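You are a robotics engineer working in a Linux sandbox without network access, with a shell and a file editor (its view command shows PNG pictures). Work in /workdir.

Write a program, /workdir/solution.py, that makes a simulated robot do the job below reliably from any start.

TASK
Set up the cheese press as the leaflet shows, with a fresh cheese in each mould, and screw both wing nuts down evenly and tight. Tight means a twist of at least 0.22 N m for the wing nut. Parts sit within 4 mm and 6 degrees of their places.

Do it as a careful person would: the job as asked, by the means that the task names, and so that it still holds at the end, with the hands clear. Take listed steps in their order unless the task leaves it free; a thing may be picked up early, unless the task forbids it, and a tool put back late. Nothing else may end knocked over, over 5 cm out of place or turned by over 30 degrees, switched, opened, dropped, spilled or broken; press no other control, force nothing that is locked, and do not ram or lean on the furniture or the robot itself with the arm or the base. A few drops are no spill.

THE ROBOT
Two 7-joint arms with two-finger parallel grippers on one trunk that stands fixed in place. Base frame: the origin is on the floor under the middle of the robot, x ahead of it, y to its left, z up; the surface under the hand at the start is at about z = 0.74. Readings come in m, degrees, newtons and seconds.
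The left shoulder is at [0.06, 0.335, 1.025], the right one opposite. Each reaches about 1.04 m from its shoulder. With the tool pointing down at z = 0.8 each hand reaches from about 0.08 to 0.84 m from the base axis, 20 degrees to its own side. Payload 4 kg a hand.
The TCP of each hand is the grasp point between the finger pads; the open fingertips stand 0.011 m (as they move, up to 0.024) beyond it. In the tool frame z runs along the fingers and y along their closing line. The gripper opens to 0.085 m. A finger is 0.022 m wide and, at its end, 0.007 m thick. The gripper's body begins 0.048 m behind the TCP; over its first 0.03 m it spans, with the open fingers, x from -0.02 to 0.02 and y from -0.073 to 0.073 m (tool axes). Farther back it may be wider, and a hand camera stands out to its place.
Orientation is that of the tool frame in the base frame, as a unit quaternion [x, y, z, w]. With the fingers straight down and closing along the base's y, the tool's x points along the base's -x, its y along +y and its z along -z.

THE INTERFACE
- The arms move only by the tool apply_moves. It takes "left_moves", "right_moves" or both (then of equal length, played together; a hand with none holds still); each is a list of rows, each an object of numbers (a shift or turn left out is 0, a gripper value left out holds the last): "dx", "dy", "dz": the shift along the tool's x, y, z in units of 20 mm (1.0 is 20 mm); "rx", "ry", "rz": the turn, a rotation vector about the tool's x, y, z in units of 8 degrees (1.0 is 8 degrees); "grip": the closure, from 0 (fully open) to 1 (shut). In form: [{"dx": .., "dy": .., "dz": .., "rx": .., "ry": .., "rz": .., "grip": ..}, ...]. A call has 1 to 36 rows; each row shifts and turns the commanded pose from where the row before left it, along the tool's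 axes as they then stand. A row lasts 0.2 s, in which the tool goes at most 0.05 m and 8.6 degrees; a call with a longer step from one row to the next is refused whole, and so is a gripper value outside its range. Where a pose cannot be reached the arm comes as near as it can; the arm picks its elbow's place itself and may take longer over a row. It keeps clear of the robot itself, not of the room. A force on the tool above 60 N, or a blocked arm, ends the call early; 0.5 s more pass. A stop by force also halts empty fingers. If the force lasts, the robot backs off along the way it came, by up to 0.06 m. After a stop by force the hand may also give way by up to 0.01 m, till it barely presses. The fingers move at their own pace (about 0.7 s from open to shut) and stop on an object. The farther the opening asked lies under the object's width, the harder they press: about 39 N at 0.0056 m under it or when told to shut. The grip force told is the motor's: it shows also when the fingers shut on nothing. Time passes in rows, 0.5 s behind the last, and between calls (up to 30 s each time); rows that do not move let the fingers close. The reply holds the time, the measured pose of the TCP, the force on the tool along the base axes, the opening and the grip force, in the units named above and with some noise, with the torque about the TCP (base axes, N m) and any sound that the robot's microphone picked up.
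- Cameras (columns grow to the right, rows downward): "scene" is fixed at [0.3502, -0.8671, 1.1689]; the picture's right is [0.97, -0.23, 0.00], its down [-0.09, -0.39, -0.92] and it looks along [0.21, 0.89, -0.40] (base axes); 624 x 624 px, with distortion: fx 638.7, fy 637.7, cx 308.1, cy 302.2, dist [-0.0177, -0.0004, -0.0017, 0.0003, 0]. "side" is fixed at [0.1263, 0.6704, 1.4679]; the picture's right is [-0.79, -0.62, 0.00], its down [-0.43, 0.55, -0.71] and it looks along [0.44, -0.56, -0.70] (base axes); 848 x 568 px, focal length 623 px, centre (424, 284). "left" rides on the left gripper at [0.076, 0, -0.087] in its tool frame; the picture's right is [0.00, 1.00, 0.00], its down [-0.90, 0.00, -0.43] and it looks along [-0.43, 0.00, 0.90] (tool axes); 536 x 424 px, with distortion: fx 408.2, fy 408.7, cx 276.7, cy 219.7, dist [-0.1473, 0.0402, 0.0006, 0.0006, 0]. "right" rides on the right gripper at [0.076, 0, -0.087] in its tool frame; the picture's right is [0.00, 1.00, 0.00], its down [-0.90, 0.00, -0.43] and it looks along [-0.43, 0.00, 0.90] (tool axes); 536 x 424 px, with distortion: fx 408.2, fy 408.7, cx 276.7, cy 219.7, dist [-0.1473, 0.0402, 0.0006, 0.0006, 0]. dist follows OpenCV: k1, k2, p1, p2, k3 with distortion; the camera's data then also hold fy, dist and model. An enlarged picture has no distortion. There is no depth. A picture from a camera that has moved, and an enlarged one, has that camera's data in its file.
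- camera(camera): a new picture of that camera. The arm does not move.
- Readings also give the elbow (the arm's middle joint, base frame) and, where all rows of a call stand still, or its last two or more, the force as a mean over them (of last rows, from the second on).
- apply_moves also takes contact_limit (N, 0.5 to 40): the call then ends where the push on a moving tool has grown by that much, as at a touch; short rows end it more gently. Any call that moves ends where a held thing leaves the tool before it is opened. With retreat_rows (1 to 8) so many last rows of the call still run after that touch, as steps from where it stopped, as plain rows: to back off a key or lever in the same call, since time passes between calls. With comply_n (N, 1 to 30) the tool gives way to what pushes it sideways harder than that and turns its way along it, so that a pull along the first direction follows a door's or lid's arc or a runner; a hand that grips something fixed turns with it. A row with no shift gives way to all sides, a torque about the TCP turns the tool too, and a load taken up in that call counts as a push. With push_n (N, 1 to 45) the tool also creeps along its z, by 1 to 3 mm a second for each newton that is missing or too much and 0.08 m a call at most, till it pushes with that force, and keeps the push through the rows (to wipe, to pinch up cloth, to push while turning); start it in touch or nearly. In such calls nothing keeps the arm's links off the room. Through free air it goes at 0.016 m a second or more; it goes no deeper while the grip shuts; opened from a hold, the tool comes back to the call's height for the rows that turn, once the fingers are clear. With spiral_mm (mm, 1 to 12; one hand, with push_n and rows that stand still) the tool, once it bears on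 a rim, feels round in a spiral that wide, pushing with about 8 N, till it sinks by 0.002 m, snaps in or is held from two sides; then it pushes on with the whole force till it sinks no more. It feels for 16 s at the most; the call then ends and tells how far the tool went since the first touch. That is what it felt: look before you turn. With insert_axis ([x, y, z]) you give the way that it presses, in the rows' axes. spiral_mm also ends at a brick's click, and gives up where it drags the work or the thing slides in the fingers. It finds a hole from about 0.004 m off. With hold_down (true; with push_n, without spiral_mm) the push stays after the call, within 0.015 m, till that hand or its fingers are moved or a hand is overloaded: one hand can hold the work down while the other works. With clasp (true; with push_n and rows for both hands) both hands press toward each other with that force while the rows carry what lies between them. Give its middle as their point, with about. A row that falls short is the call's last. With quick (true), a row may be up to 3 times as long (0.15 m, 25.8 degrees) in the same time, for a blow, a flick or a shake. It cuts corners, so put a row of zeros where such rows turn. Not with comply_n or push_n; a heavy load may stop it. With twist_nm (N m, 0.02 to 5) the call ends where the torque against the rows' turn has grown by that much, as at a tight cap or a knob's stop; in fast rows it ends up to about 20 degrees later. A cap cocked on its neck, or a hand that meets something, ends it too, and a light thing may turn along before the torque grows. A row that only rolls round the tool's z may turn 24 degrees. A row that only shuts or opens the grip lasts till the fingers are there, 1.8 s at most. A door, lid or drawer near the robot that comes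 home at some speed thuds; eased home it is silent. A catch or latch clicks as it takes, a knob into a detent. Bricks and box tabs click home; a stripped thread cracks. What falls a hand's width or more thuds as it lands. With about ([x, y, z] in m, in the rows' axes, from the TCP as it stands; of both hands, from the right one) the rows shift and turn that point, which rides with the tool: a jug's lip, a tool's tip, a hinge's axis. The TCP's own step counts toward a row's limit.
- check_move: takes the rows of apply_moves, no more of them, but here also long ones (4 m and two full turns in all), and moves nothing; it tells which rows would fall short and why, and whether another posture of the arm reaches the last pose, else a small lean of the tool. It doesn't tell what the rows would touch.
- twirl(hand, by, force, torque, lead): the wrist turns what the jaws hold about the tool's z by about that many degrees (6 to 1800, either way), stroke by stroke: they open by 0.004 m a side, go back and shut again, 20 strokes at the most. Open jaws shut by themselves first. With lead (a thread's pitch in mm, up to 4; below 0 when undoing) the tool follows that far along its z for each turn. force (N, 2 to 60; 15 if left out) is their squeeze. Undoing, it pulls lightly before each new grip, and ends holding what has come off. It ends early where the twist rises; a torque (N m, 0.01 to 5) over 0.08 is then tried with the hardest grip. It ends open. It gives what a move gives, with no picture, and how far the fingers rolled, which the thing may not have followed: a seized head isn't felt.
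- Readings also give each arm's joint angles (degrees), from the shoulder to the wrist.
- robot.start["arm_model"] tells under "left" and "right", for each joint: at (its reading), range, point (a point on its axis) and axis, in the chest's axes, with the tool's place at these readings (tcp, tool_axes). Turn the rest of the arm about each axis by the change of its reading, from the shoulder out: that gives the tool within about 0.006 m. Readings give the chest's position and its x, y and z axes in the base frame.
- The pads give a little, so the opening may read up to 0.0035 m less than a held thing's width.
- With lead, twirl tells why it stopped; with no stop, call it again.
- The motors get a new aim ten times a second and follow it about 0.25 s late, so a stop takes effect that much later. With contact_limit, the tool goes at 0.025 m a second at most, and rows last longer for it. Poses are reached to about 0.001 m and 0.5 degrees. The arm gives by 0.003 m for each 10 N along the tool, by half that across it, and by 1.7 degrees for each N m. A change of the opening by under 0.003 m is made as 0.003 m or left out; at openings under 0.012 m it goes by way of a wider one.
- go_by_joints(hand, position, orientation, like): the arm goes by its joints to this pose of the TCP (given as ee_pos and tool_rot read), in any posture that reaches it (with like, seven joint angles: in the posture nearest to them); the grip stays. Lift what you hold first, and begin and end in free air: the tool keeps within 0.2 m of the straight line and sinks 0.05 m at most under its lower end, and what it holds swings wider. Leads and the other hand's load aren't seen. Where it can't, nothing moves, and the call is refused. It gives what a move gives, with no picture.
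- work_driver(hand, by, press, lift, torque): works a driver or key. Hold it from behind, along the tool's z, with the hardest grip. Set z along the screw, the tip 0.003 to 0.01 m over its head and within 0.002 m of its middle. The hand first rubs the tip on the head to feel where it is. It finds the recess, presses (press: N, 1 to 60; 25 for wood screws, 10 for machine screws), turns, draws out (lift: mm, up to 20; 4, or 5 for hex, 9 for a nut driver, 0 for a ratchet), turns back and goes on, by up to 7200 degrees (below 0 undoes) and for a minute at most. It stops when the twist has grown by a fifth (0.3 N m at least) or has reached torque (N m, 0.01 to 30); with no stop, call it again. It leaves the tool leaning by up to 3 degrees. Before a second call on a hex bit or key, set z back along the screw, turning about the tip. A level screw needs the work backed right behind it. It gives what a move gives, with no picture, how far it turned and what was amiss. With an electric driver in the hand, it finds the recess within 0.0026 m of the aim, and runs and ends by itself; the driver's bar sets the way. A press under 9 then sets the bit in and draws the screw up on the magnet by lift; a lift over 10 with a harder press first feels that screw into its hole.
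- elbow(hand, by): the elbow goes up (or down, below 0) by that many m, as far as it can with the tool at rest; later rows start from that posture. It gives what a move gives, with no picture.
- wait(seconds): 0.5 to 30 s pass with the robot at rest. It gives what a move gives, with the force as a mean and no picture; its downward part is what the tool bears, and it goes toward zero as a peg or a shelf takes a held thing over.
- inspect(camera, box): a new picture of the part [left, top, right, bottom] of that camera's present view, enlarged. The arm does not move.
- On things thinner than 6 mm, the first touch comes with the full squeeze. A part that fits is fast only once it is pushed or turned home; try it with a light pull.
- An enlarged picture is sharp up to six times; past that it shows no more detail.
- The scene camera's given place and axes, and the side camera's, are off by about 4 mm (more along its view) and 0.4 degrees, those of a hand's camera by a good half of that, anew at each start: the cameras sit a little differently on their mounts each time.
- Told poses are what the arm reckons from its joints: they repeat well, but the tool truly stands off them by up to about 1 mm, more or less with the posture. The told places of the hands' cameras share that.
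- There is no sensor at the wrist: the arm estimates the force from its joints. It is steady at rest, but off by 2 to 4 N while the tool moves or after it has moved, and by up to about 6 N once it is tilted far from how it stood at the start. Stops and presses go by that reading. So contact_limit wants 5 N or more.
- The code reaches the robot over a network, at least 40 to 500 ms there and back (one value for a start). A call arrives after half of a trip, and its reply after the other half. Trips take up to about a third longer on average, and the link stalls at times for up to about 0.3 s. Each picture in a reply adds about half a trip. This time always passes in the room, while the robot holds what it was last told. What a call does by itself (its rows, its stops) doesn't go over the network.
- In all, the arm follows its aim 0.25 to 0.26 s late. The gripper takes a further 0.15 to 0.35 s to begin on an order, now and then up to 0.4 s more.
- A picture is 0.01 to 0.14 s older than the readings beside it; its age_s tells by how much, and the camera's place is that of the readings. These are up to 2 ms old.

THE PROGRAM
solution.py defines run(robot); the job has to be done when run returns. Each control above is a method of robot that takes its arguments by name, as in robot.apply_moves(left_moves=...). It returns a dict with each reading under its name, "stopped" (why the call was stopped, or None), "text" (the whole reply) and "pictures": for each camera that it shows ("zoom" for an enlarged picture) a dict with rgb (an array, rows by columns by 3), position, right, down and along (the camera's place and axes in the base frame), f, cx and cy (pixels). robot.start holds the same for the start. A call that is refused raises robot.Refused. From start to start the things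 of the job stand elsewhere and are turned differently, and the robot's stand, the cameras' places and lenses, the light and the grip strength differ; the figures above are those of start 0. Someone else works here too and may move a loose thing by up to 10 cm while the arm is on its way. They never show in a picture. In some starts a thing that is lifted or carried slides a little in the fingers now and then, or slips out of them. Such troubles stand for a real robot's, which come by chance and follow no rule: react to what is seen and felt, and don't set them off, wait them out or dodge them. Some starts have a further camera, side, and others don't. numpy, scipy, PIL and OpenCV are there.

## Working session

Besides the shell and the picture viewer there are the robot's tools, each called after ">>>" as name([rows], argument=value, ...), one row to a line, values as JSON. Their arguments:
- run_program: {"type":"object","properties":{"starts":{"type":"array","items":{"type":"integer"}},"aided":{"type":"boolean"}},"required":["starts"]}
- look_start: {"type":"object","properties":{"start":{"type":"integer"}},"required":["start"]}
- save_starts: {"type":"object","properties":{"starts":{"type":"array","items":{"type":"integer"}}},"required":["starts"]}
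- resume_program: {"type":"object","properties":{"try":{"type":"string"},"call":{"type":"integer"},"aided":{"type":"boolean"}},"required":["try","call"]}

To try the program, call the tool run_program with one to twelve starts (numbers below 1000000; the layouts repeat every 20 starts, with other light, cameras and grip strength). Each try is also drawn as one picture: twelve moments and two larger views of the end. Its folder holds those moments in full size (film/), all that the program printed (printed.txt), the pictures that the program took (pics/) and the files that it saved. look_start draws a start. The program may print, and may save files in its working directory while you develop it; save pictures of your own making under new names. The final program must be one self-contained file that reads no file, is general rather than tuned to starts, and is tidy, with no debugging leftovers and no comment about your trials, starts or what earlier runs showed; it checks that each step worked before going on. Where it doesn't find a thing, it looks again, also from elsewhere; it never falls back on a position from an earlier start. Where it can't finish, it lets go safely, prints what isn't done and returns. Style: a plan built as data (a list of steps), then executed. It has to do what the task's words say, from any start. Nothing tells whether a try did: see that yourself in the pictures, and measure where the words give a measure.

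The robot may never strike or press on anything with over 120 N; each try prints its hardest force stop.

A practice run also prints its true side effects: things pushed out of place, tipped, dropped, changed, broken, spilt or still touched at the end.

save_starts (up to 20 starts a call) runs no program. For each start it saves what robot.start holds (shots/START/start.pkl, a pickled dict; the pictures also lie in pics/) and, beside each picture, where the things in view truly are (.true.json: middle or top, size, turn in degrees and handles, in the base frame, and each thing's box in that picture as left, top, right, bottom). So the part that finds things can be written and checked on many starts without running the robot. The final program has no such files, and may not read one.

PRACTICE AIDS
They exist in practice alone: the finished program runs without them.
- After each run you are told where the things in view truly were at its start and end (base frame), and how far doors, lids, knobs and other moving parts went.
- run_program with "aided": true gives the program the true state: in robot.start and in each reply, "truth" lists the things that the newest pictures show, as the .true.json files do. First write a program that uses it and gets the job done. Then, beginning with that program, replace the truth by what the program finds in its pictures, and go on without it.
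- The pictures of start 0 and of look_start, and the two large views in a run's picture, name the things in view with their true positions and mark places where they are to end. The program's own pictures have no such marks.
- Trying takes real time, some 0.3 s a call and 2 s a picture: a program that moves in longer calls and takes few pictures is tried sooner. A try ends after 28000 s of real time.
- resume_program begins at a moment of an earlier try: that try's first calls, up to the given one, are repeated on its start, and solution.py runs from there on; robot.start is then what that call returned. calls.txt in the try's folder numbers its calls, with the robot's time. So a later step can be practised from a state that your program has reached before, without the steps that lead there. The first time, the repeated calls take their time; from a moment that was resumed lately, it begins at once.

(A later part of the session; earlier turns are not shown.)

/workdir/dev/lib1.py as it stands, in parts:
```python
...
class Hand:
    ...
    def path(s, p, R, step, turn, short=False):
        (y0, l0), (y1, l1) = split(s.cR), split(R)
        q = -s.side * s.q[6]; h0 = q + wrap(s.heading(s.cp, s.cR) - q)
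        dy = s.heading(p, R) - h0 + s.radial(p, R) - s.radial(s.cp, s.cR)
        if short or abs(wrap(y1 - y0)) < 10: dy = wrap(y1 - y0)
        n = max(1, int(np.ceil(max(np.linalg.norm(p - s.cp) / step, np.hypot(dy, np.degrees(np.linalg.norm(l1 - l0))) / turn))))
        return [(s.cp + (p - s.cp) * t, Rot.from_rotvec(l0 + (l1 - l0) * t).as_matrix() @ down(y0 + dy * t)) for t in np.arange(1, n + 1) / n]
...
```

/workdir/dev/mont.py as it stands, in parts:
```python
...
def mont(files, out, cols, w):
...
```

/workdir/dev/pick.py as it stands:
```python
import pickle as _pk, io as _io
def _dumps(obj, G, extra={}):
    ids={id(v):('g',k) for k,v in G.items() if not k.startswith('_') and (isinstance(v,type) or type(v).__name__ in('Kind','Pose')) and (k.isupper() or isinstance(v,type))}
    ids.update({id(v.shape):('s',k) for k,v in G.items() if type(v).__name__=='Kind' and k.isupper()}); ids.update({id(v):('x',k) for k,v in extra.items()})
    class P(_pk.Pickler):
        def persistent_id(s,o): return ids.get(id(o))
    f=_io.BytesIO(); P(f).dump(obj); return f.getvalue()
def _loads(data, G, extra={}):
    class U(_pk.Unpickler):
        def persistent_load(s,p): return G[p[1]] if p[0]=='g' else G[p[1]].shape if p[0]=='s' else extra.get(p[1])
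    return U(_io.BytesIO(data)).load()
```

```bash
cd /workdir; cat src/h_*; cat dev/footer.py dev/build.py dev/sub.py dev/load.py
```

```text
# -------------------------------------------------------------------------------------- the job

# Where a part belongs: on which side, at which place in which part's frame, and by which parts it is aimed.
Seat = namedtuple("Seat", "kind side support at guides entry drop swing")

FORK, FORK_HEIGHT, FORK_PLAY, FORK_LEAD = 0.022, 0.007, 35.8, 12.0
WRIST_SWEEP = 135
TIGHT = 0.22


class Job:
    """The steps of the job. After a Trouble, each can be taken up again from the state that it left."""

    def __init__(self, robot):
        self.pilot = Pilot(robot)
        self.room, self.hands = self.pilot.room, self.pilot.hands
        self.failures, self.misses = [], 0

    def planner(self, thing):
        return Planner(self.room, self.hands, thing, self.failures)

    def take_stock(self):
        for hand in self.hands:
            hand.rise(max(0, 1.09 - hand.aim.p[2]), 0.03)
            hand.calibrate()
        missing = self.pilot.search([thing for thing in self.room.things if not thing.pose])
        names = [thing.kind.name for thing in missing if thing.kind is not LEAFLET]
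        if names:
            raise GiveUp("nowhere to be seen: " + ", ".join(names))
        self.room.add_rods()

    # ---- picking up

    def choose(self, seat):
        """The next carry toward the seat, for the part of its kind that gets there most easily."""
        parts = self.room.loose(seat.kind)
        if self.pilot.search([thing for thing in parts if not thing.pose]) == parts:
            raise GiveUp(f"a {seat.kind.name} is nowhere to be seen")
        carries = [self.planner(thing).next_carry(self.goal_of(seat)) for thing in parts if thing.pose]
        if not any(carries):
            raise GiveUp(f"no hand can get at the {seat.kind.name}")
        return min(filter(None, carries), key=lambda carry: carry.cost)

    def pick_up(self, carry):
        """Takes the part, unless a close look shows it too far off for the grip that was planned."""
        hand, thing, grip, jaws = carry.hand, carry.thing, carry.grip, carry.grip.jaws
        planned, tool = thing.pose, picking_pose(grip, carry.pick)
        self.failures.append(tool)
        vantage = self.pilot.vantage(hand, tool.shifted(APPROACH * Z), [thing], OVER_PARTS, jaws.opening)
        self.pilot.travel(hand, vantage, jaws.opening)
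        self.pilot.locate(hand.look()[0], thing, 0.007, 10)
        part = thing.pose @ planned.inverse() @ carry.pick
        as_planned = norm(part.p - carry.pick.p) < 0.005 and abs(wrap(part.yaw - carry.pick.yaw)) < 8
        if as_planned:
            tool = picking_pose(grip, part)
            self.pilot.come_over(hand, tool)
            if hand.feel(tool, 8) > 0.002:
                raise Trouble(f"the fingers met something on their way to the {thing.kind.name}")
            hand.open_to(jaws.squeeze)
            if not hand.holds(jaws.width):
                width = hand.opening / MM
                hand.open_to(jaws.opening)
                raise Trouble(f"the fingers shut to {width:.1f} mm on the {thing.kind.name}")
            hand.load = Load(thing, grip, grip.tool.inverse().shifted(hand.pose.local(tool.p) * (1, 0, 1)))
            thing.lose()
        self.failures.pop()
        if as_planned:
            hand.rise(APPROACH)
        return as_planned

    # ---- putting down

    def goal_of(self, seat):
        support = self.room.part(seat.support, seat.side).pose
        return Goal(support @ Pose(seat.at), UPRIGHT, seat.entry, seat.drop, seat.swing, True)

    def line_up(self, hand, goal, seat):
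        """Looks at the part and its seat together, from above the rods and then close by, and corrects the goal."""
        turn = self.goal_of(seat).pose.inverse() @ goal.pose
        deep = goal.pose.p[2] + goal.drop + goal.entry < OVER_PRESS - 0.04
        for floor in (OVER_PRESS, TABLE) if deep else (TABLE,):
            hover = resting_pose(goal, hand.load.pose).shifted((goal.entry + HOVER) * Z)
            guides = [self.room.nearest(kind, hover.p) for kind in seat.guides]
            self.pilot.travel(hand, self.pilot.vantage(hand, hover, guides, floor))
            view, tool = hand.look()
            self.pilot.check_hold(hand, view, tool)
            for guide in guides:
                self.pilot.locate(view, guide)
            goal = goal._replace(pose=self.goal_of(seat).pose @ turn)
        return goal

    def lower(self, hand, goal):
        """Feels the part down into place, and sees on the way that it has not caught on an edge."""
        kind, rest = hand.load.thing.kind, resting_pose(goal, hand.load.pose)
        self.pilot.come_over(hand, rest)
        for height in (goal.entry - 0.007, 0) if goal.entry > 0.015 else (0,):
            hand.feel(rest.shifted((height - 0.0006) * Z))
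            if goal.swing:
                steps = np.linspace(0, -goal.swing, 17)[1:]
                hand.play([hand.aim.turned(step * Z, goal.pose.p) for step in steps], push_n=4)
            view, tool = hand.look()
            self.pilot.check_hold(hand, view, tool)
            above = ((tool @ hand.load.pose)(kind.shape.skin) - goal.pose(kind.shape.skin))[:, 2] - goal.drop - height
            if above.max() > (0.002 if goal.swing else 0.003):
                raise Trouble(f"the {kind.name} stays {above.max() / MM:.1f} mm above its place")

    def let_go(self, hand, goal):
        thing, grip, held = hand.load
        pose = hand.pose @ held
        thing.pose = levelled(pose.shifted((goal.pose.p[2] - pose.p[2]) * Z), goal.rest)
        thing.rest, hand.load = goal.rest, None
        hand.open_to(grip.jaws.release)
        hand.rise(0.03)
        return thing

    def set_down(self, hand, goal):
        """Puts the held part on the table."""
        self.failures.append(resting_pose(goal, hand.load.pose))
        self.pilot.travel(hand, resting_pose(goal, hand.load.pose).shifted((OVER_PARTS - TABLE) * Z))
        self.pilot.check_hold(hand, *hand.look())
        self.lower(hand, goal)
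        self.failures.pop()
        self.let_go(hand, goal)

    def confirm(self, hand, thing, seat):
        """Sees that the part which was let go sits in its place, and counts it to the press."""
        self.pilot.travel(hand, self.pilot.vantage(hand, hand.aim, [thing], TABLE))
        view, _ = hand.look()
        free = np.vstack([on_table(thing.kind, UPRIGHT, 0.003, 6), freedom([0.003 * Z])])
        found = fit([view], thing.kind.shape, thing.pose, free, self.room.screens(thing))
        if found.quality < CONVINCING:
            raise Missing(thing)
        off = found.pose.p - self.goal_of(seat).pose.p
        if norm(off[:2]) > 0.004 or off[2] > 0.003:
            thing.pose = found.pose
            raise Trouble(f"the {thing.kind.name} lies {norm(off) / MM:.1f} mm off its place")
        self.pilot.locate(view, thing)
        thing.pose = likest(thing.kind, thing.pose, self.room.base.pose)
        self.room.add_to_press(thing)

    def fit_part(self, seat):
        """Brings a part to its seat, by way of the table if it has to be turned or to change hands."""
        for _ in range(10):
            hand = next((hand for hand in self.hands if hand.load), None)
            if hand:
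                thing, grip, held = hand.load
                _, goal = self.planner(thing).best_goal(hand, grip, held, [self.goal_of(seat)])
                if not goal or self.misses >= 4:
                    goal = self.planner(thing).spot_for_load(hand)
            else:
                carry = self.choose(seat)
                hand, goal, self.misses = carry.hand, carry.goal, 0
                if not self.pick_up(carry):
                    continue
            if not goal.fine:
                self.set_down(hand, goal)
                continue
            self.misses += 1
            goal = self.line_up(hand, goal, seat)
            self.lower(hand, goal)
            return self.confirm(hand, self.let_go(hand, goal), seat)
        raise Trouble(f"the {seat.kind.name} gets no nearer to its place")

    # ---- screwing down

    def fork_pose(self, hand, nut):
        """The nearly shut fingers astride the nut's wings, with room for a long turn of the wrist."""
        hub = nut.pose.p + (FORK_HEIGHT + 0.006) * Z
        poses = [hand.leaned(Pose(hub + (fingertip(FORK) - 0.006) * Z, pointing(nut.pose.yaw - FORK_LEAD + half)), hub)
                 for half in (0, 180)]
        return max(poses, key=lambda pose: (hand.heading(pose) - WRIST_SWEEP) % 360)

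    def stroke(self, nut, degrees, pace, twist):
        """Drives the nut round by at most so many degrees; gives the twist that stopped it, or else 0."""
        hand = min(self.hands, key=lambda hand: max(0.68, norm(hand.arm(self.fork_pose(hand, nut)))) + 0.001 * hand.parked)
        self.pilot.travel(hand, self.fork_pose(hand, nut).shifted(0.024 * Z), FORK)
        self.pilot.locate(hand.look()[0], nut, 0.004, 25)
        fork = self.fork_pose(hand, nut)
        if hand.feel(fork) > 0.003:
            raise Trouble("the fingers do not get astride the wing nut")
        slack = FORK_PLAY - FORK_LEAD
        degrees = min(degrees, hand.heading(fork) + WRIST_SWEEP - slack)
        hand.play(hand.roll(slack - 6, 8))
        free = hand.torque[2]
        stopped = hand.play(hand.roll(degrees + 6, pace), twist_nm=twist)
        loaded = hand.torque[2]
        rolled = wrap(yaw_and_lean(fork.R)[0] - yaw_and_lean(hand.pose.R)[0] - 150) + 150
        turned = max(0, rolled - slack)
        nut.pose = nut.pose.turned(-turned * Z).shifted(-turned / 360 * THREAD_PITCH * Z)
        eased = hand.roll(-12, 6)
        hand.play(eased + hand.way(eased[-1], eased[-1].shifted(0.024 * Z), step=0.012))
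        return loaded - (free + hand.torque[2]) / 2 if stopped else 0.0

    def wind(self, nut, height, pace, twist):
        """Screws the nut down to a height unless the twist stops it first; gives that twist, or else 0."""
        for _ in range(20):
            degrees = (nut.pose.p[2] - height) / THREAD_PITCH * 360
            if degrees < 10:
                return 0.0
            stopping = self.stroke(nut, degrees, pace, twist)
            if stopping:
                return stopping
        raise Trouble("the wing nut does not come down")

    def run_down(self, side):
        """Spins a nut down to just above its washer."""
        height = self.room.part(WASHER, side).pose.p[2] + 0.0042
        if self.wind(self.room.part(NUT, side), height, 20, 0.6):
            raise Trouble("the wing nut met a twist on its way down")

    def tighten(self, pace, twist, rounds):
        """Gives the nuts a quarter turn each by turns, till the twist has stopped both for so many rounds."""
        nuts = [self.room.part(NUT, side) for side in (-1, 1)]
        height, firm = min(nut.pose.p[2] for nut in nuts), 0
        for _ in range(16):
            height = min(height, max(nut.pose.p[2] for nut in nuts) - THREAD_PITCH / 4)
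            twists = [self.wind(nut, min(height, nut.pose.p[2] - THREAD_PITCH / 24), pace, twist) for nut in nuts]
            firm = firm + 1 if min(twists) > twist / 2 else 0
            if firm == rounds:
                return print("twist at the nuts: " + ", ".join(f"{value:.2f} N m" for value in twists))
        raise GiveUp("the wing nuts do not get tight")

    def stand_clear(self):
        for hand in self.hands:
            hand.open_to(FULL_OPENING) if hand.parked else None
            self.pilot.park(hand)

    # ---- when something goes wrong

    def recover(self, trouble):
        """Backs off from the work, and forgets what has turned out wrong."""
        for hand in self.hands:
            if hand.load and isinstance(trouble, Slipped):
                thing, grip, held = hand.load
                thing.lose((hand.pose @ held).p)
                hand.load = None
                hand.open_to(grip.jaws.opening)
            if not hand.parked and not isinstance(trouble, Missing):
                hand.rise(0.04)
        if isinstance(trouble, Missing) and trouble.thing.fitted:
            self.pilot.find_press()
        elif isinstance(trouble, Missing):
            self.room.mirages.append((trouble.thing.kind, trouble.thing.pose.p))
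            trouble.thing.lose()

    def perform(self, step, setbacks):
        trouble = None
        for _ in range(TRIES):
            try:
                if trouble:
                    self.recover(trouble)
                return step.action(self, *step.details)
            except setbacks as setback:
                trouble = setback
                print(f"{step.words}: {trouble}")
        raise GiveUp(f"it went wrong {TRIES} times")

    def put_load_down(self):
        for hand in self.hands:
            if hand.load:
                self.set_down(hand, self.planner(hand.load.thing).spot_for_load(hand))
        self.stand_clear()


# ------------------------------------------------------------------------------------- the plan

Step = namedtuple("Step", "words action details")

TRIES = 12
SIDES = {-1: "right ", 0: "", 1: "left "}


def fittings(kind, sides, support, x, z, entry, guides=None, drop=0, swing=0):
    """The steps that fit a part on each side, with the lengths in millimetres."""
    return [Step(f"fit the {SIDES[side]}{kind.name}", Job.fit_part, [
        Seat(kind, side, support, (side * x * MM, 0, z * MM), guides or [support], entry * MM, drop * MM, swing)])
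        for side in sides]


MIDDLE, BOTH = (0,), (-1, 1)
PLAN = [
    Step("find the parts", Job.take_stock, []),
    *fittings(PAN, MIDDLE, BASE, x=0, z=26, entry=8),
    *fittings(BOARD, MIDDLE, PAN, x=0, z=4, entry=16),
    *fittings(MOULD, BOTH, BOARD, x=46, z=8, entry=5),
    *fittings(CHEESE, BOTH, MOULD, x=0, z=0, entry=27, drop=23),
    *fittings(FOLLOWER, BOTH, MOULD, x=0, z=44, entry=6),
    *fittings(PUSHER, BOTH, FOLLOWER, x=0, z=12, entry=19),
    *fittings(BAR, MIDDLE, BASE, x=0, z=124, entry=34, guides=[BASE, ROD_END]),
    *fittings(WASHER, BOTH, ROD_END, x=0, z=-14, entry=8, drop=6, guides=[BAR, ROD_END]),
    *fittings(NUT, BOTH, ROD_END, x=0, z=-3.4, entry=4, swing=120, guides=[WASHER, ROD_END]),
    *[Step(f"run the {SIDES[side]}wing nut down", Job.run_down, [side]) for side in BOTH],
    Step("draw both nuts snug", Job.tighten, [2.5, 0.3, 1]),
    Step("tighten both nuts", Job.tighten, [0.8, 0.5, 2]),
    Step("take the hands away", Job.stand_clear, []),
]


def run(robot):
    job, setbacks = Job(robot), (Trouble, robot.Refused)
    for number, step in enumerate(PLAN):
        try:
            job.perform(step, setbacks)
        except GiveUp as reason:
            print(f"Giving up: {reason}. Not done: " + "; ".join(left.words for left in PLAN[number:]))
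            with contextlib.suppress(GiveUp):
                job.perform(Step("let go", Job.put_load_down, []), setbacks)
            return
    print("The press is set up and both wing nuts are tight.")


# ================= development footer =================
import sys as _sys, time as _time, traceback as _tb, os as _os
_NAME={BASE:'cheese press base',PAN:'whey pan',BOARD:'draining board',MOULD:'cheese mould',CHEESE:'fresh cheese',FOLLOWER:'follower',PUSHER:'pusher block',WASHER:'washer',BAR:'crossbar',NUT:'wing nut',ROD_END:'cheese press base'}
class _D: n=-1; calls=0; truth=[]; clock=0; log=None; fits=None; pic=None
def _say(*a): print(_D.calls,'%.0fs'%_D.clock,*a,file=_D.log,flush=True)
def _f(v,k=1000,n=1): return '('+' '.join('%.*f'%(n,x*k) for x in np.atleast_1d(v))+')'
class _Robot:
    def __init__(s,r): s.r,s.start,s.Refused=r,r.start,r.Refused
    def __getattr__(s,name):
        def call(**kw):
            _D.calls+=1
            try: r=getattr(s.r,name)(**kw)
            except s.Refused as e: _say('REFUSED',e); raise
            _D.clock=r.get('clock',_D.clock)
            if 'truth' in r: _D.truth=r['truth']
            if r.get('pictures') and name!='apply_moves': k,p=list(r['pictures'].items())[0]; _D.n+=1; _D.pic=(_D.n,k,{a:b for a,b in p.items() if a!='rgb'})
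            if r.get('stopped'):
                h='left' if 'left_moves' in kw else 'right'; _say('   stop',r['stopped'][:95].replace('the force on the tool changed by as much as was asked','CONTACT').split(';')[0],'F',r[h+'_ft_force'],'Tz',r[h+'_ft_torque'][2])
            for k in r:
                if any(w in k for w in('sound','hear','micro')): _say('   SOUND',k,r[k])
            return r
        return call
def _err(kind,pose):
    T=[t for t in _D.truth if t['name']==_NAME.get(kind)]
    if not T: return '',None
    if kind is ROD_END:
        t=T[0]; c=min((Pose.flat(*t['centre'][:2],TABLE,t['yaw'])(np.array([s*ROD,0,ROD_TOP])) for s in(-1,1)),key=lambda c:norm(c-pose.p)); return 'err'+_f(pose.p-c),t
    c=pose(kind.shape.bounds.mean(0)); t=min(T,key=lambda t:norm(c-t['centre'])); yaw=bearing(pose.R[:,2])+90 if pose.tilt>60 else pose.yaw
    return 'err'+_f(c-t['centre'])+(' dyaw %.1f'%wrap(yaw-t['yaw'],180) if kind.period else '')+' tilt %.1f/%d'%(pose.tilt,t['tilt']),t
_fit=fit
def fit(views,shape,guess,free,screens=()):
    F=_fit(views,shape,guess,free,screens); who=_sys._getframe(1).f_code.co_name; kind=[k for k in _NAME if k.shape is shape]
    if who!='take_stock':
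        e,t=_err(kind[0],F.pose) if kind else ('',None)
        _say('  ','#%d'%_D.n,who,kind[0].name if kind else 'pads','q %.2f seen %.2f doubt %.2f dist %.0f'%(F.quality,F.seen,F.doubt*1000,norm(views[0].camera.p-guess.p)*1000),'moved',_f(F.pose.p-guess.p),_f(turn_of(F.pose.R@guess.R.T),1),e)
        _pk.dump(_dumps(dict(who=who,pic=_D.pic,camera=views[0].camera,vscreens=views[0].screens,shape=shape,guess=guess,free=free,screens=list(screens),fit=F,truth=t),globals()),_D.fits); _D.fits.flush()
    return F
def _wrap(cls,name,before=None,after=None):
    f=getattr(cls,name)
    def g(s,*a,**k):
        if before: before(s,*a,**k)
        r=f(s,*a,**k)
        if after: after(s,r,*a,**k)
        return r
    setattr(cls,name,g)
def _tool(t): y,l=yaw_and_lean(t.R); return '%s yaw %.0f lean %.0f'%(_f(t.p,1000,0),y,norm(l))
_wrap(Job,'pick_up',lambda s,c:_say(' pick',c.thing.kind.name,c.hand.name,'cost %.1f'%c.cost,_tool(picking_pose(c.grip,c.pick)),'->',_tool(resting_pose(c.goal,c.grip.tool.inverse())),'fine' if c.goal.fine else 'table'),lambda s,r,c:_say('   held' if r else '   replan',c.hand.opening,c.hand.squeeze))
_wrap(Hand,'feel',None,lambda s,r,g,*a:_say('   feel off',_f(s.pose.p-g.p),'rot',_f(turn_of(s.pose.R@g.R.T),1),'F',s.force))
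_wrap(Job,'stroke',None,lambda s,r,nut,*a:_say(' stroke y %.0f'%(nut.pose.p[1]*1000),_f(a,1),'z %.2f'%(nut.pose.p[2]*1000),'twist %.2f'%r,_err(NUT,nut.pose)[0]))
_wrap(Job,'recover',lambda s,t:_say('TROUBLE',type(t).__name__,t))
_wrap(Room,'take_stock',None,lambda s,r,views,wanted,*a:_say(' stock',*['%s:%s'%(t.kind.name[:6],_err(t.kind,t.pose)[0][3:].split(')')[0]+')' if t.pose else 'NONE') for t in wanted]))
def _save(job,r,step,*a):
    if step in PLAN:
        i=PLAN.index(step); _say('DONE',i,step.words,'cpu %.0f'%_time.process_time()); open('state_%d.pkl'%_D.calls,'wb').write(_dumps((i+1,job),globals(),{'robot':job.hands[0].robot}))
        if i>=_STOP: raise _Stop
class _Stop(Exception): pass
_wrap(Job,'perform',None,_save)
_run=run
def run(robot):
    global Job,PLAN
    np.set_printoptions(precision=1,suppress=True); _D.log=open('log.txt','w'); _D.fits=open('fits.pkl','wb'); robot=_Robot(robot)
    try:
        if _RESUME:
            first,job=_loads(_RESUME[1],globals(),{'robot':robot}); _D.calls=_RESUME[0]; setbacks=(Trouble,robot.Refused)
            for step in PLAN[first:]: job.perform(step,setbacks)
        else: _run(robot)
    except _Stop: pass
    except Exception: _say(_tb.format_exc()); print(_tb.format_exc()[-900:])
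import sys, glob
src=''.join(open(f).read() for f in sorted(glob.glob('/workdir/src/*.py')))
a=dict(x.split('=') for x in sys.argv[1:] if '=' in x)
if 'final' not in sys.argv:
    resume='None'
    if 'resume' in a:
        run,call=a['resume'].split(':'); import base64,zlib
        resume='(%s,__import__("zlib").decompress(__import__("base64").b64decode(%r)))'%(call,base64.b64encode(zlib.compress(open(f'/workdir/runs/{run}/state_{call}.pkl','rb').read())))
    src+='\n'+open('/workdir/dev/pick.py').read()+open('/workdir/dev/footer.py').read()+'_STOP=%s\n_RESUME=%s\n'%(a.get('stop',99),resume)
    if 'extra' in a: src+=open(a['extra']).read()
compile(src,'s','exec'); open('/workdir/solution.py','w').write(src)
def sub(path, old, new, count=1):
    path='/workdir/src/'+{'a':'a_geometry','b':'b_parts','c':'c_vision','d':'d_arm','e':'e_room','f':'f_planner','g':'g_pilot','h':'h_job'}[path]+'.py'
    s=open(path).read(); assert s.count(old)>=1, (path, old); assert count!=1 or s.count(old)==1, ('many',old); open(path,'w').write(s.replace(old,new))
import glob, pickle, sys, time, json
exec(compile(''.join(open(f).read() for f in sorted(glob.glob('/workdir/src/*.py'))),'solution','exec'))
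sys.path.insert(0,'/workdir/dev'); from mont import mont
np.set_printoptions(precision=2,suppress=True,linewidth=170)
KIND={'cheese press base':BASE,'whey pan':PAN,'draining board':BOARD,'cheese mould':MOULD,'fresh cheese':CHEESE,'follower':FOLLOWER,'pusher block':PUSHER,'washer':WASHER,'crossbar':BAR,'wing nut':NUT}
def truepose(t):
    P=Pose.flat(*t['centre'][:2],t['foot_top_z'][0],t['yaw'])
    if t['name']=='wing nut' and t['tilt']>45: return Pose.flat(*t['centre'][:2],TABLE,t['yaw']+180)@NUT_LYING
    return P
def draw(view,items,k=2,im=None):
    if im is None: im=cv2.resize(np.clip(view.rgb[:,:,::-1],0,255).astype(np.uint8),None,fx=k,fy=k,interpolation=cv2.INTER_CUBIC)
    for shape,pose,col,*scr in items:
        t=Trace(view,shape,pose,freedom([X]),scr[0] if scr else ())
        for u,v in t.pixels: cv2.circle(im,(int(((u+.5)*k-.5)*16),int(((v+.5)*k-.5)*16)),14,col,-1,cv2.LINE_AA,4)
    return im
```

```bash
cd /workdir; cat dev/pick.py dev/mont.py; ls runs | tail -12; ls runs/023_start0 | head -40; tail -60 runs/023_start0/log.txt
```

```text
import pickle as _pk, io as _io
def _dumps(obj, G, extra={}):
    ids={id(v):('g',k) for k,v in G.items() if not k.startswith('_') and (isinstance(v,type) or type(v).__name__ in('Kind','Pose')) and (k.isupper() or isinstance(v,type))}
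    ids.update({id(v.shape):('s',k) for k,v in G.items() if type(v).__name__=='Kind' and k.isupper()}); ids.update({id(v):('x',k) for k,v in extra.items()})
    class P(_pk.Pickler):
        def persistent_id(s,o): return ids.get(id(o))
    f=_io.BytesIO(); P(f).dump(obj); return f.getvalue()
def _loads(data, G, extra={}):
    class U(_pk.Unpickler):
        def persistent_load(s,p): return G[p[1]] if p[0]=='g' else G[p[1]].shape if p[0]=='s' else extra.get(p[1])
    return U(_io.BytesIO(data)).load()
import sys, cv2, numpy as np
def mont(files, out, cols, w):
    ims=[]
    for f in files:
        im=cv2.imread(f) if isinstance(f,str) else f
        if im is None: im=np.zeros((100,100,3),np.uint8)
        h=int(im.shape[0]*w/im.shape[1]); im=cv2.resize(im,(w,h),interpolation=cv2.INTER_AREA if w<im.shape[1] else cv2.INTER_CUBIC)
        if isinstance(f,str): cv2.putText(im,'/'.join(f.split('/')[-3:]).replace('/pics',''),(3,12),0,0.4,(0,255,255),1)
        ims.append(im)
    H=max(i.shape[0] for i in ims)
    ims=[np.pad(i,((0,H-i.shape[0]),(0,0),(0,0))) for i in ims]
    while len(ims)%cols: ims.append(np.zeros_like(ims[0]))
    cv2.imwrite(out,np.vstack([np.hstack(ims[i:i+cols]) for i in range(0,len(ims),cols)]))
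if __name__=='__main__':
    mont(sys.argv[4:],sys.argv[1],int(sys.argv[2]),int(sys.argv[3]))
016_start16
017_start16
018_start16
019_start16
020_start16
021_start16
022_start16
022_start7
023_start0
023_start10
023_start3
023_start7
calls.txt
film
film.png
fits.pkl
log.txt
pics
printed.txt
solution.py
state_100.pkl
state_116.pkl
state_133.pkl
state_150.pkl
state_165.pkl
state_180.pkl
state_199.pkl
state_217.pkl
state_270.pkl
state_28.pkl
state_285.pkl
state_299.pkl
state_327.pkl
state_64.pkl
state_83.pkl
281 559s    #91 check_hold washer q 0.76 seen 0.57 doubt 0.62 dist 132 moved (0.0 0.0 -0.0) (0.0 -0.1 -0.0) err(0.1 -0.3 -0.1) tilt 0.2/0
281 559s    #91 check_hold washer q 0.76 seen 0.57 doubt 1.65 dist 132 moved (0.1 0.1 0.2) (0.2 -0.3 -0.0) err(0.2 -0.2 0.1) tilt 0.4/0
285 563s    #92 confirm washer q 0.78 seen 0.82 doubt 0.82 dist 161 moved (0.5 -0.9 -0.4) (0.0 0.0 0.0) err(0.0 -1.5 -0.4) tilt 0.0/0
285 563s    #92 locate washer q 0.78 seen 0.84 doubt 0.15 dist 161 moved (0.6 -0.8 0.0) (0.0 0.0 0.0) err(0.2 -1.4 -0.0) tilt 0.0/0
285 563s DONE 12 fit the right washer cpu 45
285 563s  pick washer right cost 1.5 (606 -220 778) yaw 135 lean 10 -> (604 141 911) yaw -134 lean 10 fine
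287 570s    #93 locate washer q 0.80 seen 0.90 doubt 0.15 dist 178 moved (-0.1 0.4 0.0) (0.0 0.0 0.0) err(-1.0 -1.1 0.0) tilt 0.0/0
288 573s    feel off (-0.4 -0.1 -0.3) rot (0.1 -0.1 0.0) F [0.4 1.7 2.4]
290 576s    held 0.0281 38.8
292 582s    #94 check_hold washer q 0.72 seen 0.74 doubt 0.58 dist 135 moved (-0.1 -0.2 -0.2) (0.1 -0.1 -0.0) err(0.0 -0.4 -0.0) tilt 0.1/0
292 582s    #94 check_hold washer q 0.72 seen 0.74 doubt 1.32 dist 135 moved (-0.3 -0.3 -0.6) (-0.0 0.0 0.0) err(-0.1 -0.5 -0.4) tilt 0.2/0
292 582s    #94 locate crossbar q 0.53 seen 0.30 doubt 0.30 dist 213 moved (0.3 -0.5 0.0) (0.0 0.0 0.2) err(0.8 -0.6 0.0) dyaw 0.6 tilt 0.0/0
292 582s    #94 locate rod q 0.64 seen 1.51 doubt 0.24 dist 132 moved (0.8 0.8 0.0) (0.0 0.0 0.0) err(-0.1 -0.3 -0.0)
294 586s    feel off (0.2 0.3 -0.5) rot (0.0 -0.0 0.1) F [-2.3  0.7  1.7]
295 586s    #95 check_hold washer q 0.73 seen 0.63 doubt 0.58 dist 135 moved (-0.0 -0.1 -0.0) (-0.1 0.1 0.0) err(0.3 -0.9 -0.3) tilt 0.1/0
295 586s    #95 check_hold washer q 0.74 seen 0.61 doubt 1.29 dist 135 moved (-0.2 -0.2 -0.4) (-0.6 0.5 0.0) err(0.2 -1.0 -0.7) tilt 0.8/0
299 590s    #96 confirm washer q 0.86 seen 0.64 doubt 0.85 dist 166 moved (-0.6 -0.3 0.2) (0.0 0.0 0.0) err(0.4 -0.5 0.2) tilt 0.0/0
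299 590s    #96 locate washer q 0.80 seen 0.79 doubt 0.15 dist 166 moved (-0.7 -0.4 0.0) (0.0 0.0 0.0) err(0.3 -0.6 -0.0) tilt 0.0/0
299 590s DONE 13 fit the left washer cpu 46
299 590s  pick wing nut right cost 11.3 (538 -394 764) yaw 75 lean 50 -> (430 -35 763) yaw -90 lean 40 table
302 602s    #97 locate wing nut q 0.65 seen 0.64 doubt 0.58 dist 194 moved (0.3 1.4 0.0) (1.3 5.1 -0.6) err(-0.8 0.7 -0.0) dyaw -0.4 tilt 90.0/90
303 607s    feel off (-0.5 0.7 0.0) rot (0.0 -0.0 0.0) F [ 2.  -0.1  1.5]
305 610s    held 0.0481 39.0
308 619s    #98 check_hold wing nut q 0.61 seen 0.60 doubt 0.62 dist 138 moved (-0.0 -0.4 0.1) (0.1 0.0 3.9) err(0.5 0.0 -0.6) dyaw 3.6 tilt 0.2/2
308 619s    #98 check_hold wing nut q 0.61 seen 0.60 doubt 0.77 dist 138 moved (-0.1 -0.6 -0.0) (1.0 0.0 4.1) err(0.4 -0.4 -0.8) dyaw 3.9 tilt 0.9/2
309 624s    feel off (-0.0 0.2 1.1) rot (-0.2 0.1 -0.0) F [1.5 0.3 1.8]
310 624s    #99 check_hold wing nut q 0.58 seen 0.60 doubt 0.63 dist 138 moved (0.1 0.2 -0.1) (0.3 -0.0 0.9) err(0.7 -0.3 -1.0) dyaw 4.8 tilt 0.2/1
310 624s    #99 check_hold wing nut q 0.60 seen 0.60 doubt 0.81 dist 138 moved (0.2 1.2 -0.1) (2.5 -0.2 3.4) err(0.7 0.2 -1.1) dyaw 7.3 tilt 2.4/1
312 626s  pick wing nut right cost 0.1 (430 -50 766) yaw -89 lean 0 -> (613 -86 921) yaw -88 lean 0 fine
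314 632s    #100 locate wing nut q 0.54 seen 0.68 doubt 0.18 dist 185 moved (0.6 0.3 0.0) (0.0 0.0 -6.8) err(0.7 -0.4 0.3) dyaw -2.0 tilt 0.0/0
315 636s    feel off (0.1 -0.3 0.2) rot (0.0 0.0 -0.1) F [-1.   0.5  2.1]
317 640s    held 0.0481 38.8
319 644s    #101 check_hold wing nut q 0.48 seen 0.60 doubt 0.51 dist 139 moved (-0.0 0.0 -0.3) (-0.2 -0.0 2.7) err(0.5 0.2 -0.9) dyaw 1.0 tilt 0.3/1
319 644s    #101 check_hold wing nut q 0.47 seen 0.59 doubt 0.74 dist 139 moved (-0.0 -0.6 -1.1) (-0.1 -0.0 2.7) err(0.5 -0.5 -1.7) dyaw 1.0 tilt 0.3/1
319 644s    #101 locate washer q 0.78 seen 0.81 doubt 0.14 dist 148 moved (-1.8 0.8 0.0) (0.0 0.0 0.0) err(-0.0 -0.2 -0.0) tilt 0.0/0
319 644s    #101 locate rod q 0.62 seen 1.44 doubt 0.25 dist 134 moved (0.1 -0.4 0.0) (0.0 0.0 0.0) err(0.6 0.1 -0.0)
321 648s    feel off (-0.5 -0.1 0.3) rot (-0.2 -0.2 0.1) F [-1.8  0.1  0.6]
323 651s    #102 check_hold wing nut q 0.45 seen 0.60 doubt 0.52 dist 139 moved (-0.4 0.2 -0.0) (0.1 0.2 -2.7) err(-0.3 -0.8 -1.2) dyaw -2.1 tilt 0.3/0
323 651s    #102 check_hold wing nut q 0.46 seen 0.60 doubt 0.74 dist 139 moved (-1.0 0.6 -0.6) (0.7 1.2 -1.5) err(-0.7 -0.5 -1.7) dyaw -1.0 tilt 1.4/0
327 656s    #103 confirm wing nut q 0.51 seen 0.63 doubt 0.74 dist 164 moved (-0.7 -1.0 -1.8) (0.0 0.0 -0.4) err(-1.0 -0.7 -1.9) dyaw -2.4 tilt 0.0/0
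327 656s    #103 locate wing nut q 0.47 seen 0.63 doubt 0.18 dist 164 moved (-0.4 -1.2 0.0) (0.0 0.0 1.5) err(-0.7 -0.9 -0.1) dyaw -0.5 tilt 0.0/0
327 656s DONE 14 fit the right wing nut cpu 54
327 656s  pick wing nut right cost 20.6 (716 -354 763) yaw 154 lean 0 -> (430 -48 763) yaw -90 lean 0 table
329 664s    #104 locate wing nut q 0.54 seen 0.63 doubt 0.57 dist 184 moved (0.9 -0.3 0.0) (1.5 -0.7 -0.1) err(0.4 -0.7 -0.0) dyaw -0.7 tilt 90.0/90
330 668s    feel off (-0.1 0.2 -0.1) rot (-0.0 -0.1 0.1) F [-1.5  2.7  2.3]
332 671s    held 0.0481 38.7
334 677s    #105 check_hold wing nut q 0.47 seen 0.57 doubt 0.53 dist 137 moved (0.0 -0.9 -0.4) (0.0 -1.7 -0.0) err(0.6 0.1 -0.3) dyaw -0.1 tilt 89.9/90
334 677s    #105 check_hold wing nut q 0.50 seen 0.57 doubt 0.77 dist 137 moved (-0.0 -3.1 -1.1) (-5.7 -2.8 0.0) err(0.6 -2.2 -2.2) dyaw -0.2 tilt 95.6/90
335 682s    feel off (0.4 0.1 0.1) rot (-0.1 -0.1 0.0) F [-1.1  0.4  2.1]
336 682s    #106 check_hold wing nut q 0.61 seen 0.57 doubt 0.48 dist 138 moved (-0.0 -0.4 -0.1) (-0.6 -0.7 0.0) err(0.8 -0.2 -0.9) dyaw -0.0 tilt 90.6/90
336 682s    #106 check_hold wing nut q 0.64 seen 0.57 doubt 0.64 dist 138 moved (0.0 -1.2 0.1) (-5.1 -0.8 0.1) err(0.8 -1.1 -1.6) dyaw 0.1 tilt 95.1/90
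338 684s  pick wing nut left cost 11.0 (430 -38 764) yaw 90 lean 50 -> (430 35 763) yaw 90 lean 40 table
341 699s    #107 locate wing nut q 0.60 seen 0.64 doubt 0.33 dist 195 moved (2.7 -0.4 0.0) (-0.0 16.4 -0.8) err(0.2 -0.4 -0.0) dyaw 0.3 tilt 90.1/90
342 703s    feel off (-0.5 0.2 -0.2) rot (0.1 0.3 0.1) F [-1.2 -1.9  0.5]
344 706s    stop stopped in row 3 (left hand): the held thing left the tool F [-1.6, 0.0, -0.1] Tz 0.48
344 706s TROUBLE Slipped the wing nut slipped out of the fingers
351 722s  stock wing n:NONE
369 754s  stock wing n:NONE
387 787s  stock wing n:NONE
405 820s  stock wing n:NONE
```

View /workdir/start0/pics/000_side.png

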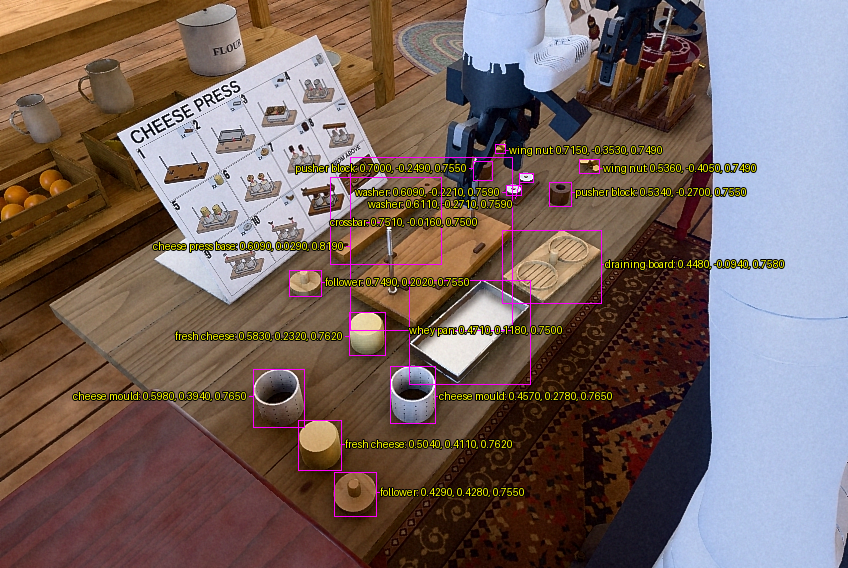

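```bash
cd /workdir; ls runs/023_start0/pics | grep png | sed -n '108,122p'; python - <<'E'
import cv2,glob,sys
sys.path.insert(0,'dev'); from mont import mont
f=[x for x in sorted(glob.glob('runs/023_start0/pics/*.png')) if '/000_' not in x]
ims=[cv2.imread(f[i]) for i in (107,108,109,110)]
mont(ims,'/tmp/a.png',2,700)
E
```

```text
370_right.png
372_right.png
378_right.png
380_right.png
385_left.png
394_right.png
396_right.png
399_left.png
401_left.png
403_left.png
405_left.png
408_right.png
410_right.png
412_right.png
415_right.png
```

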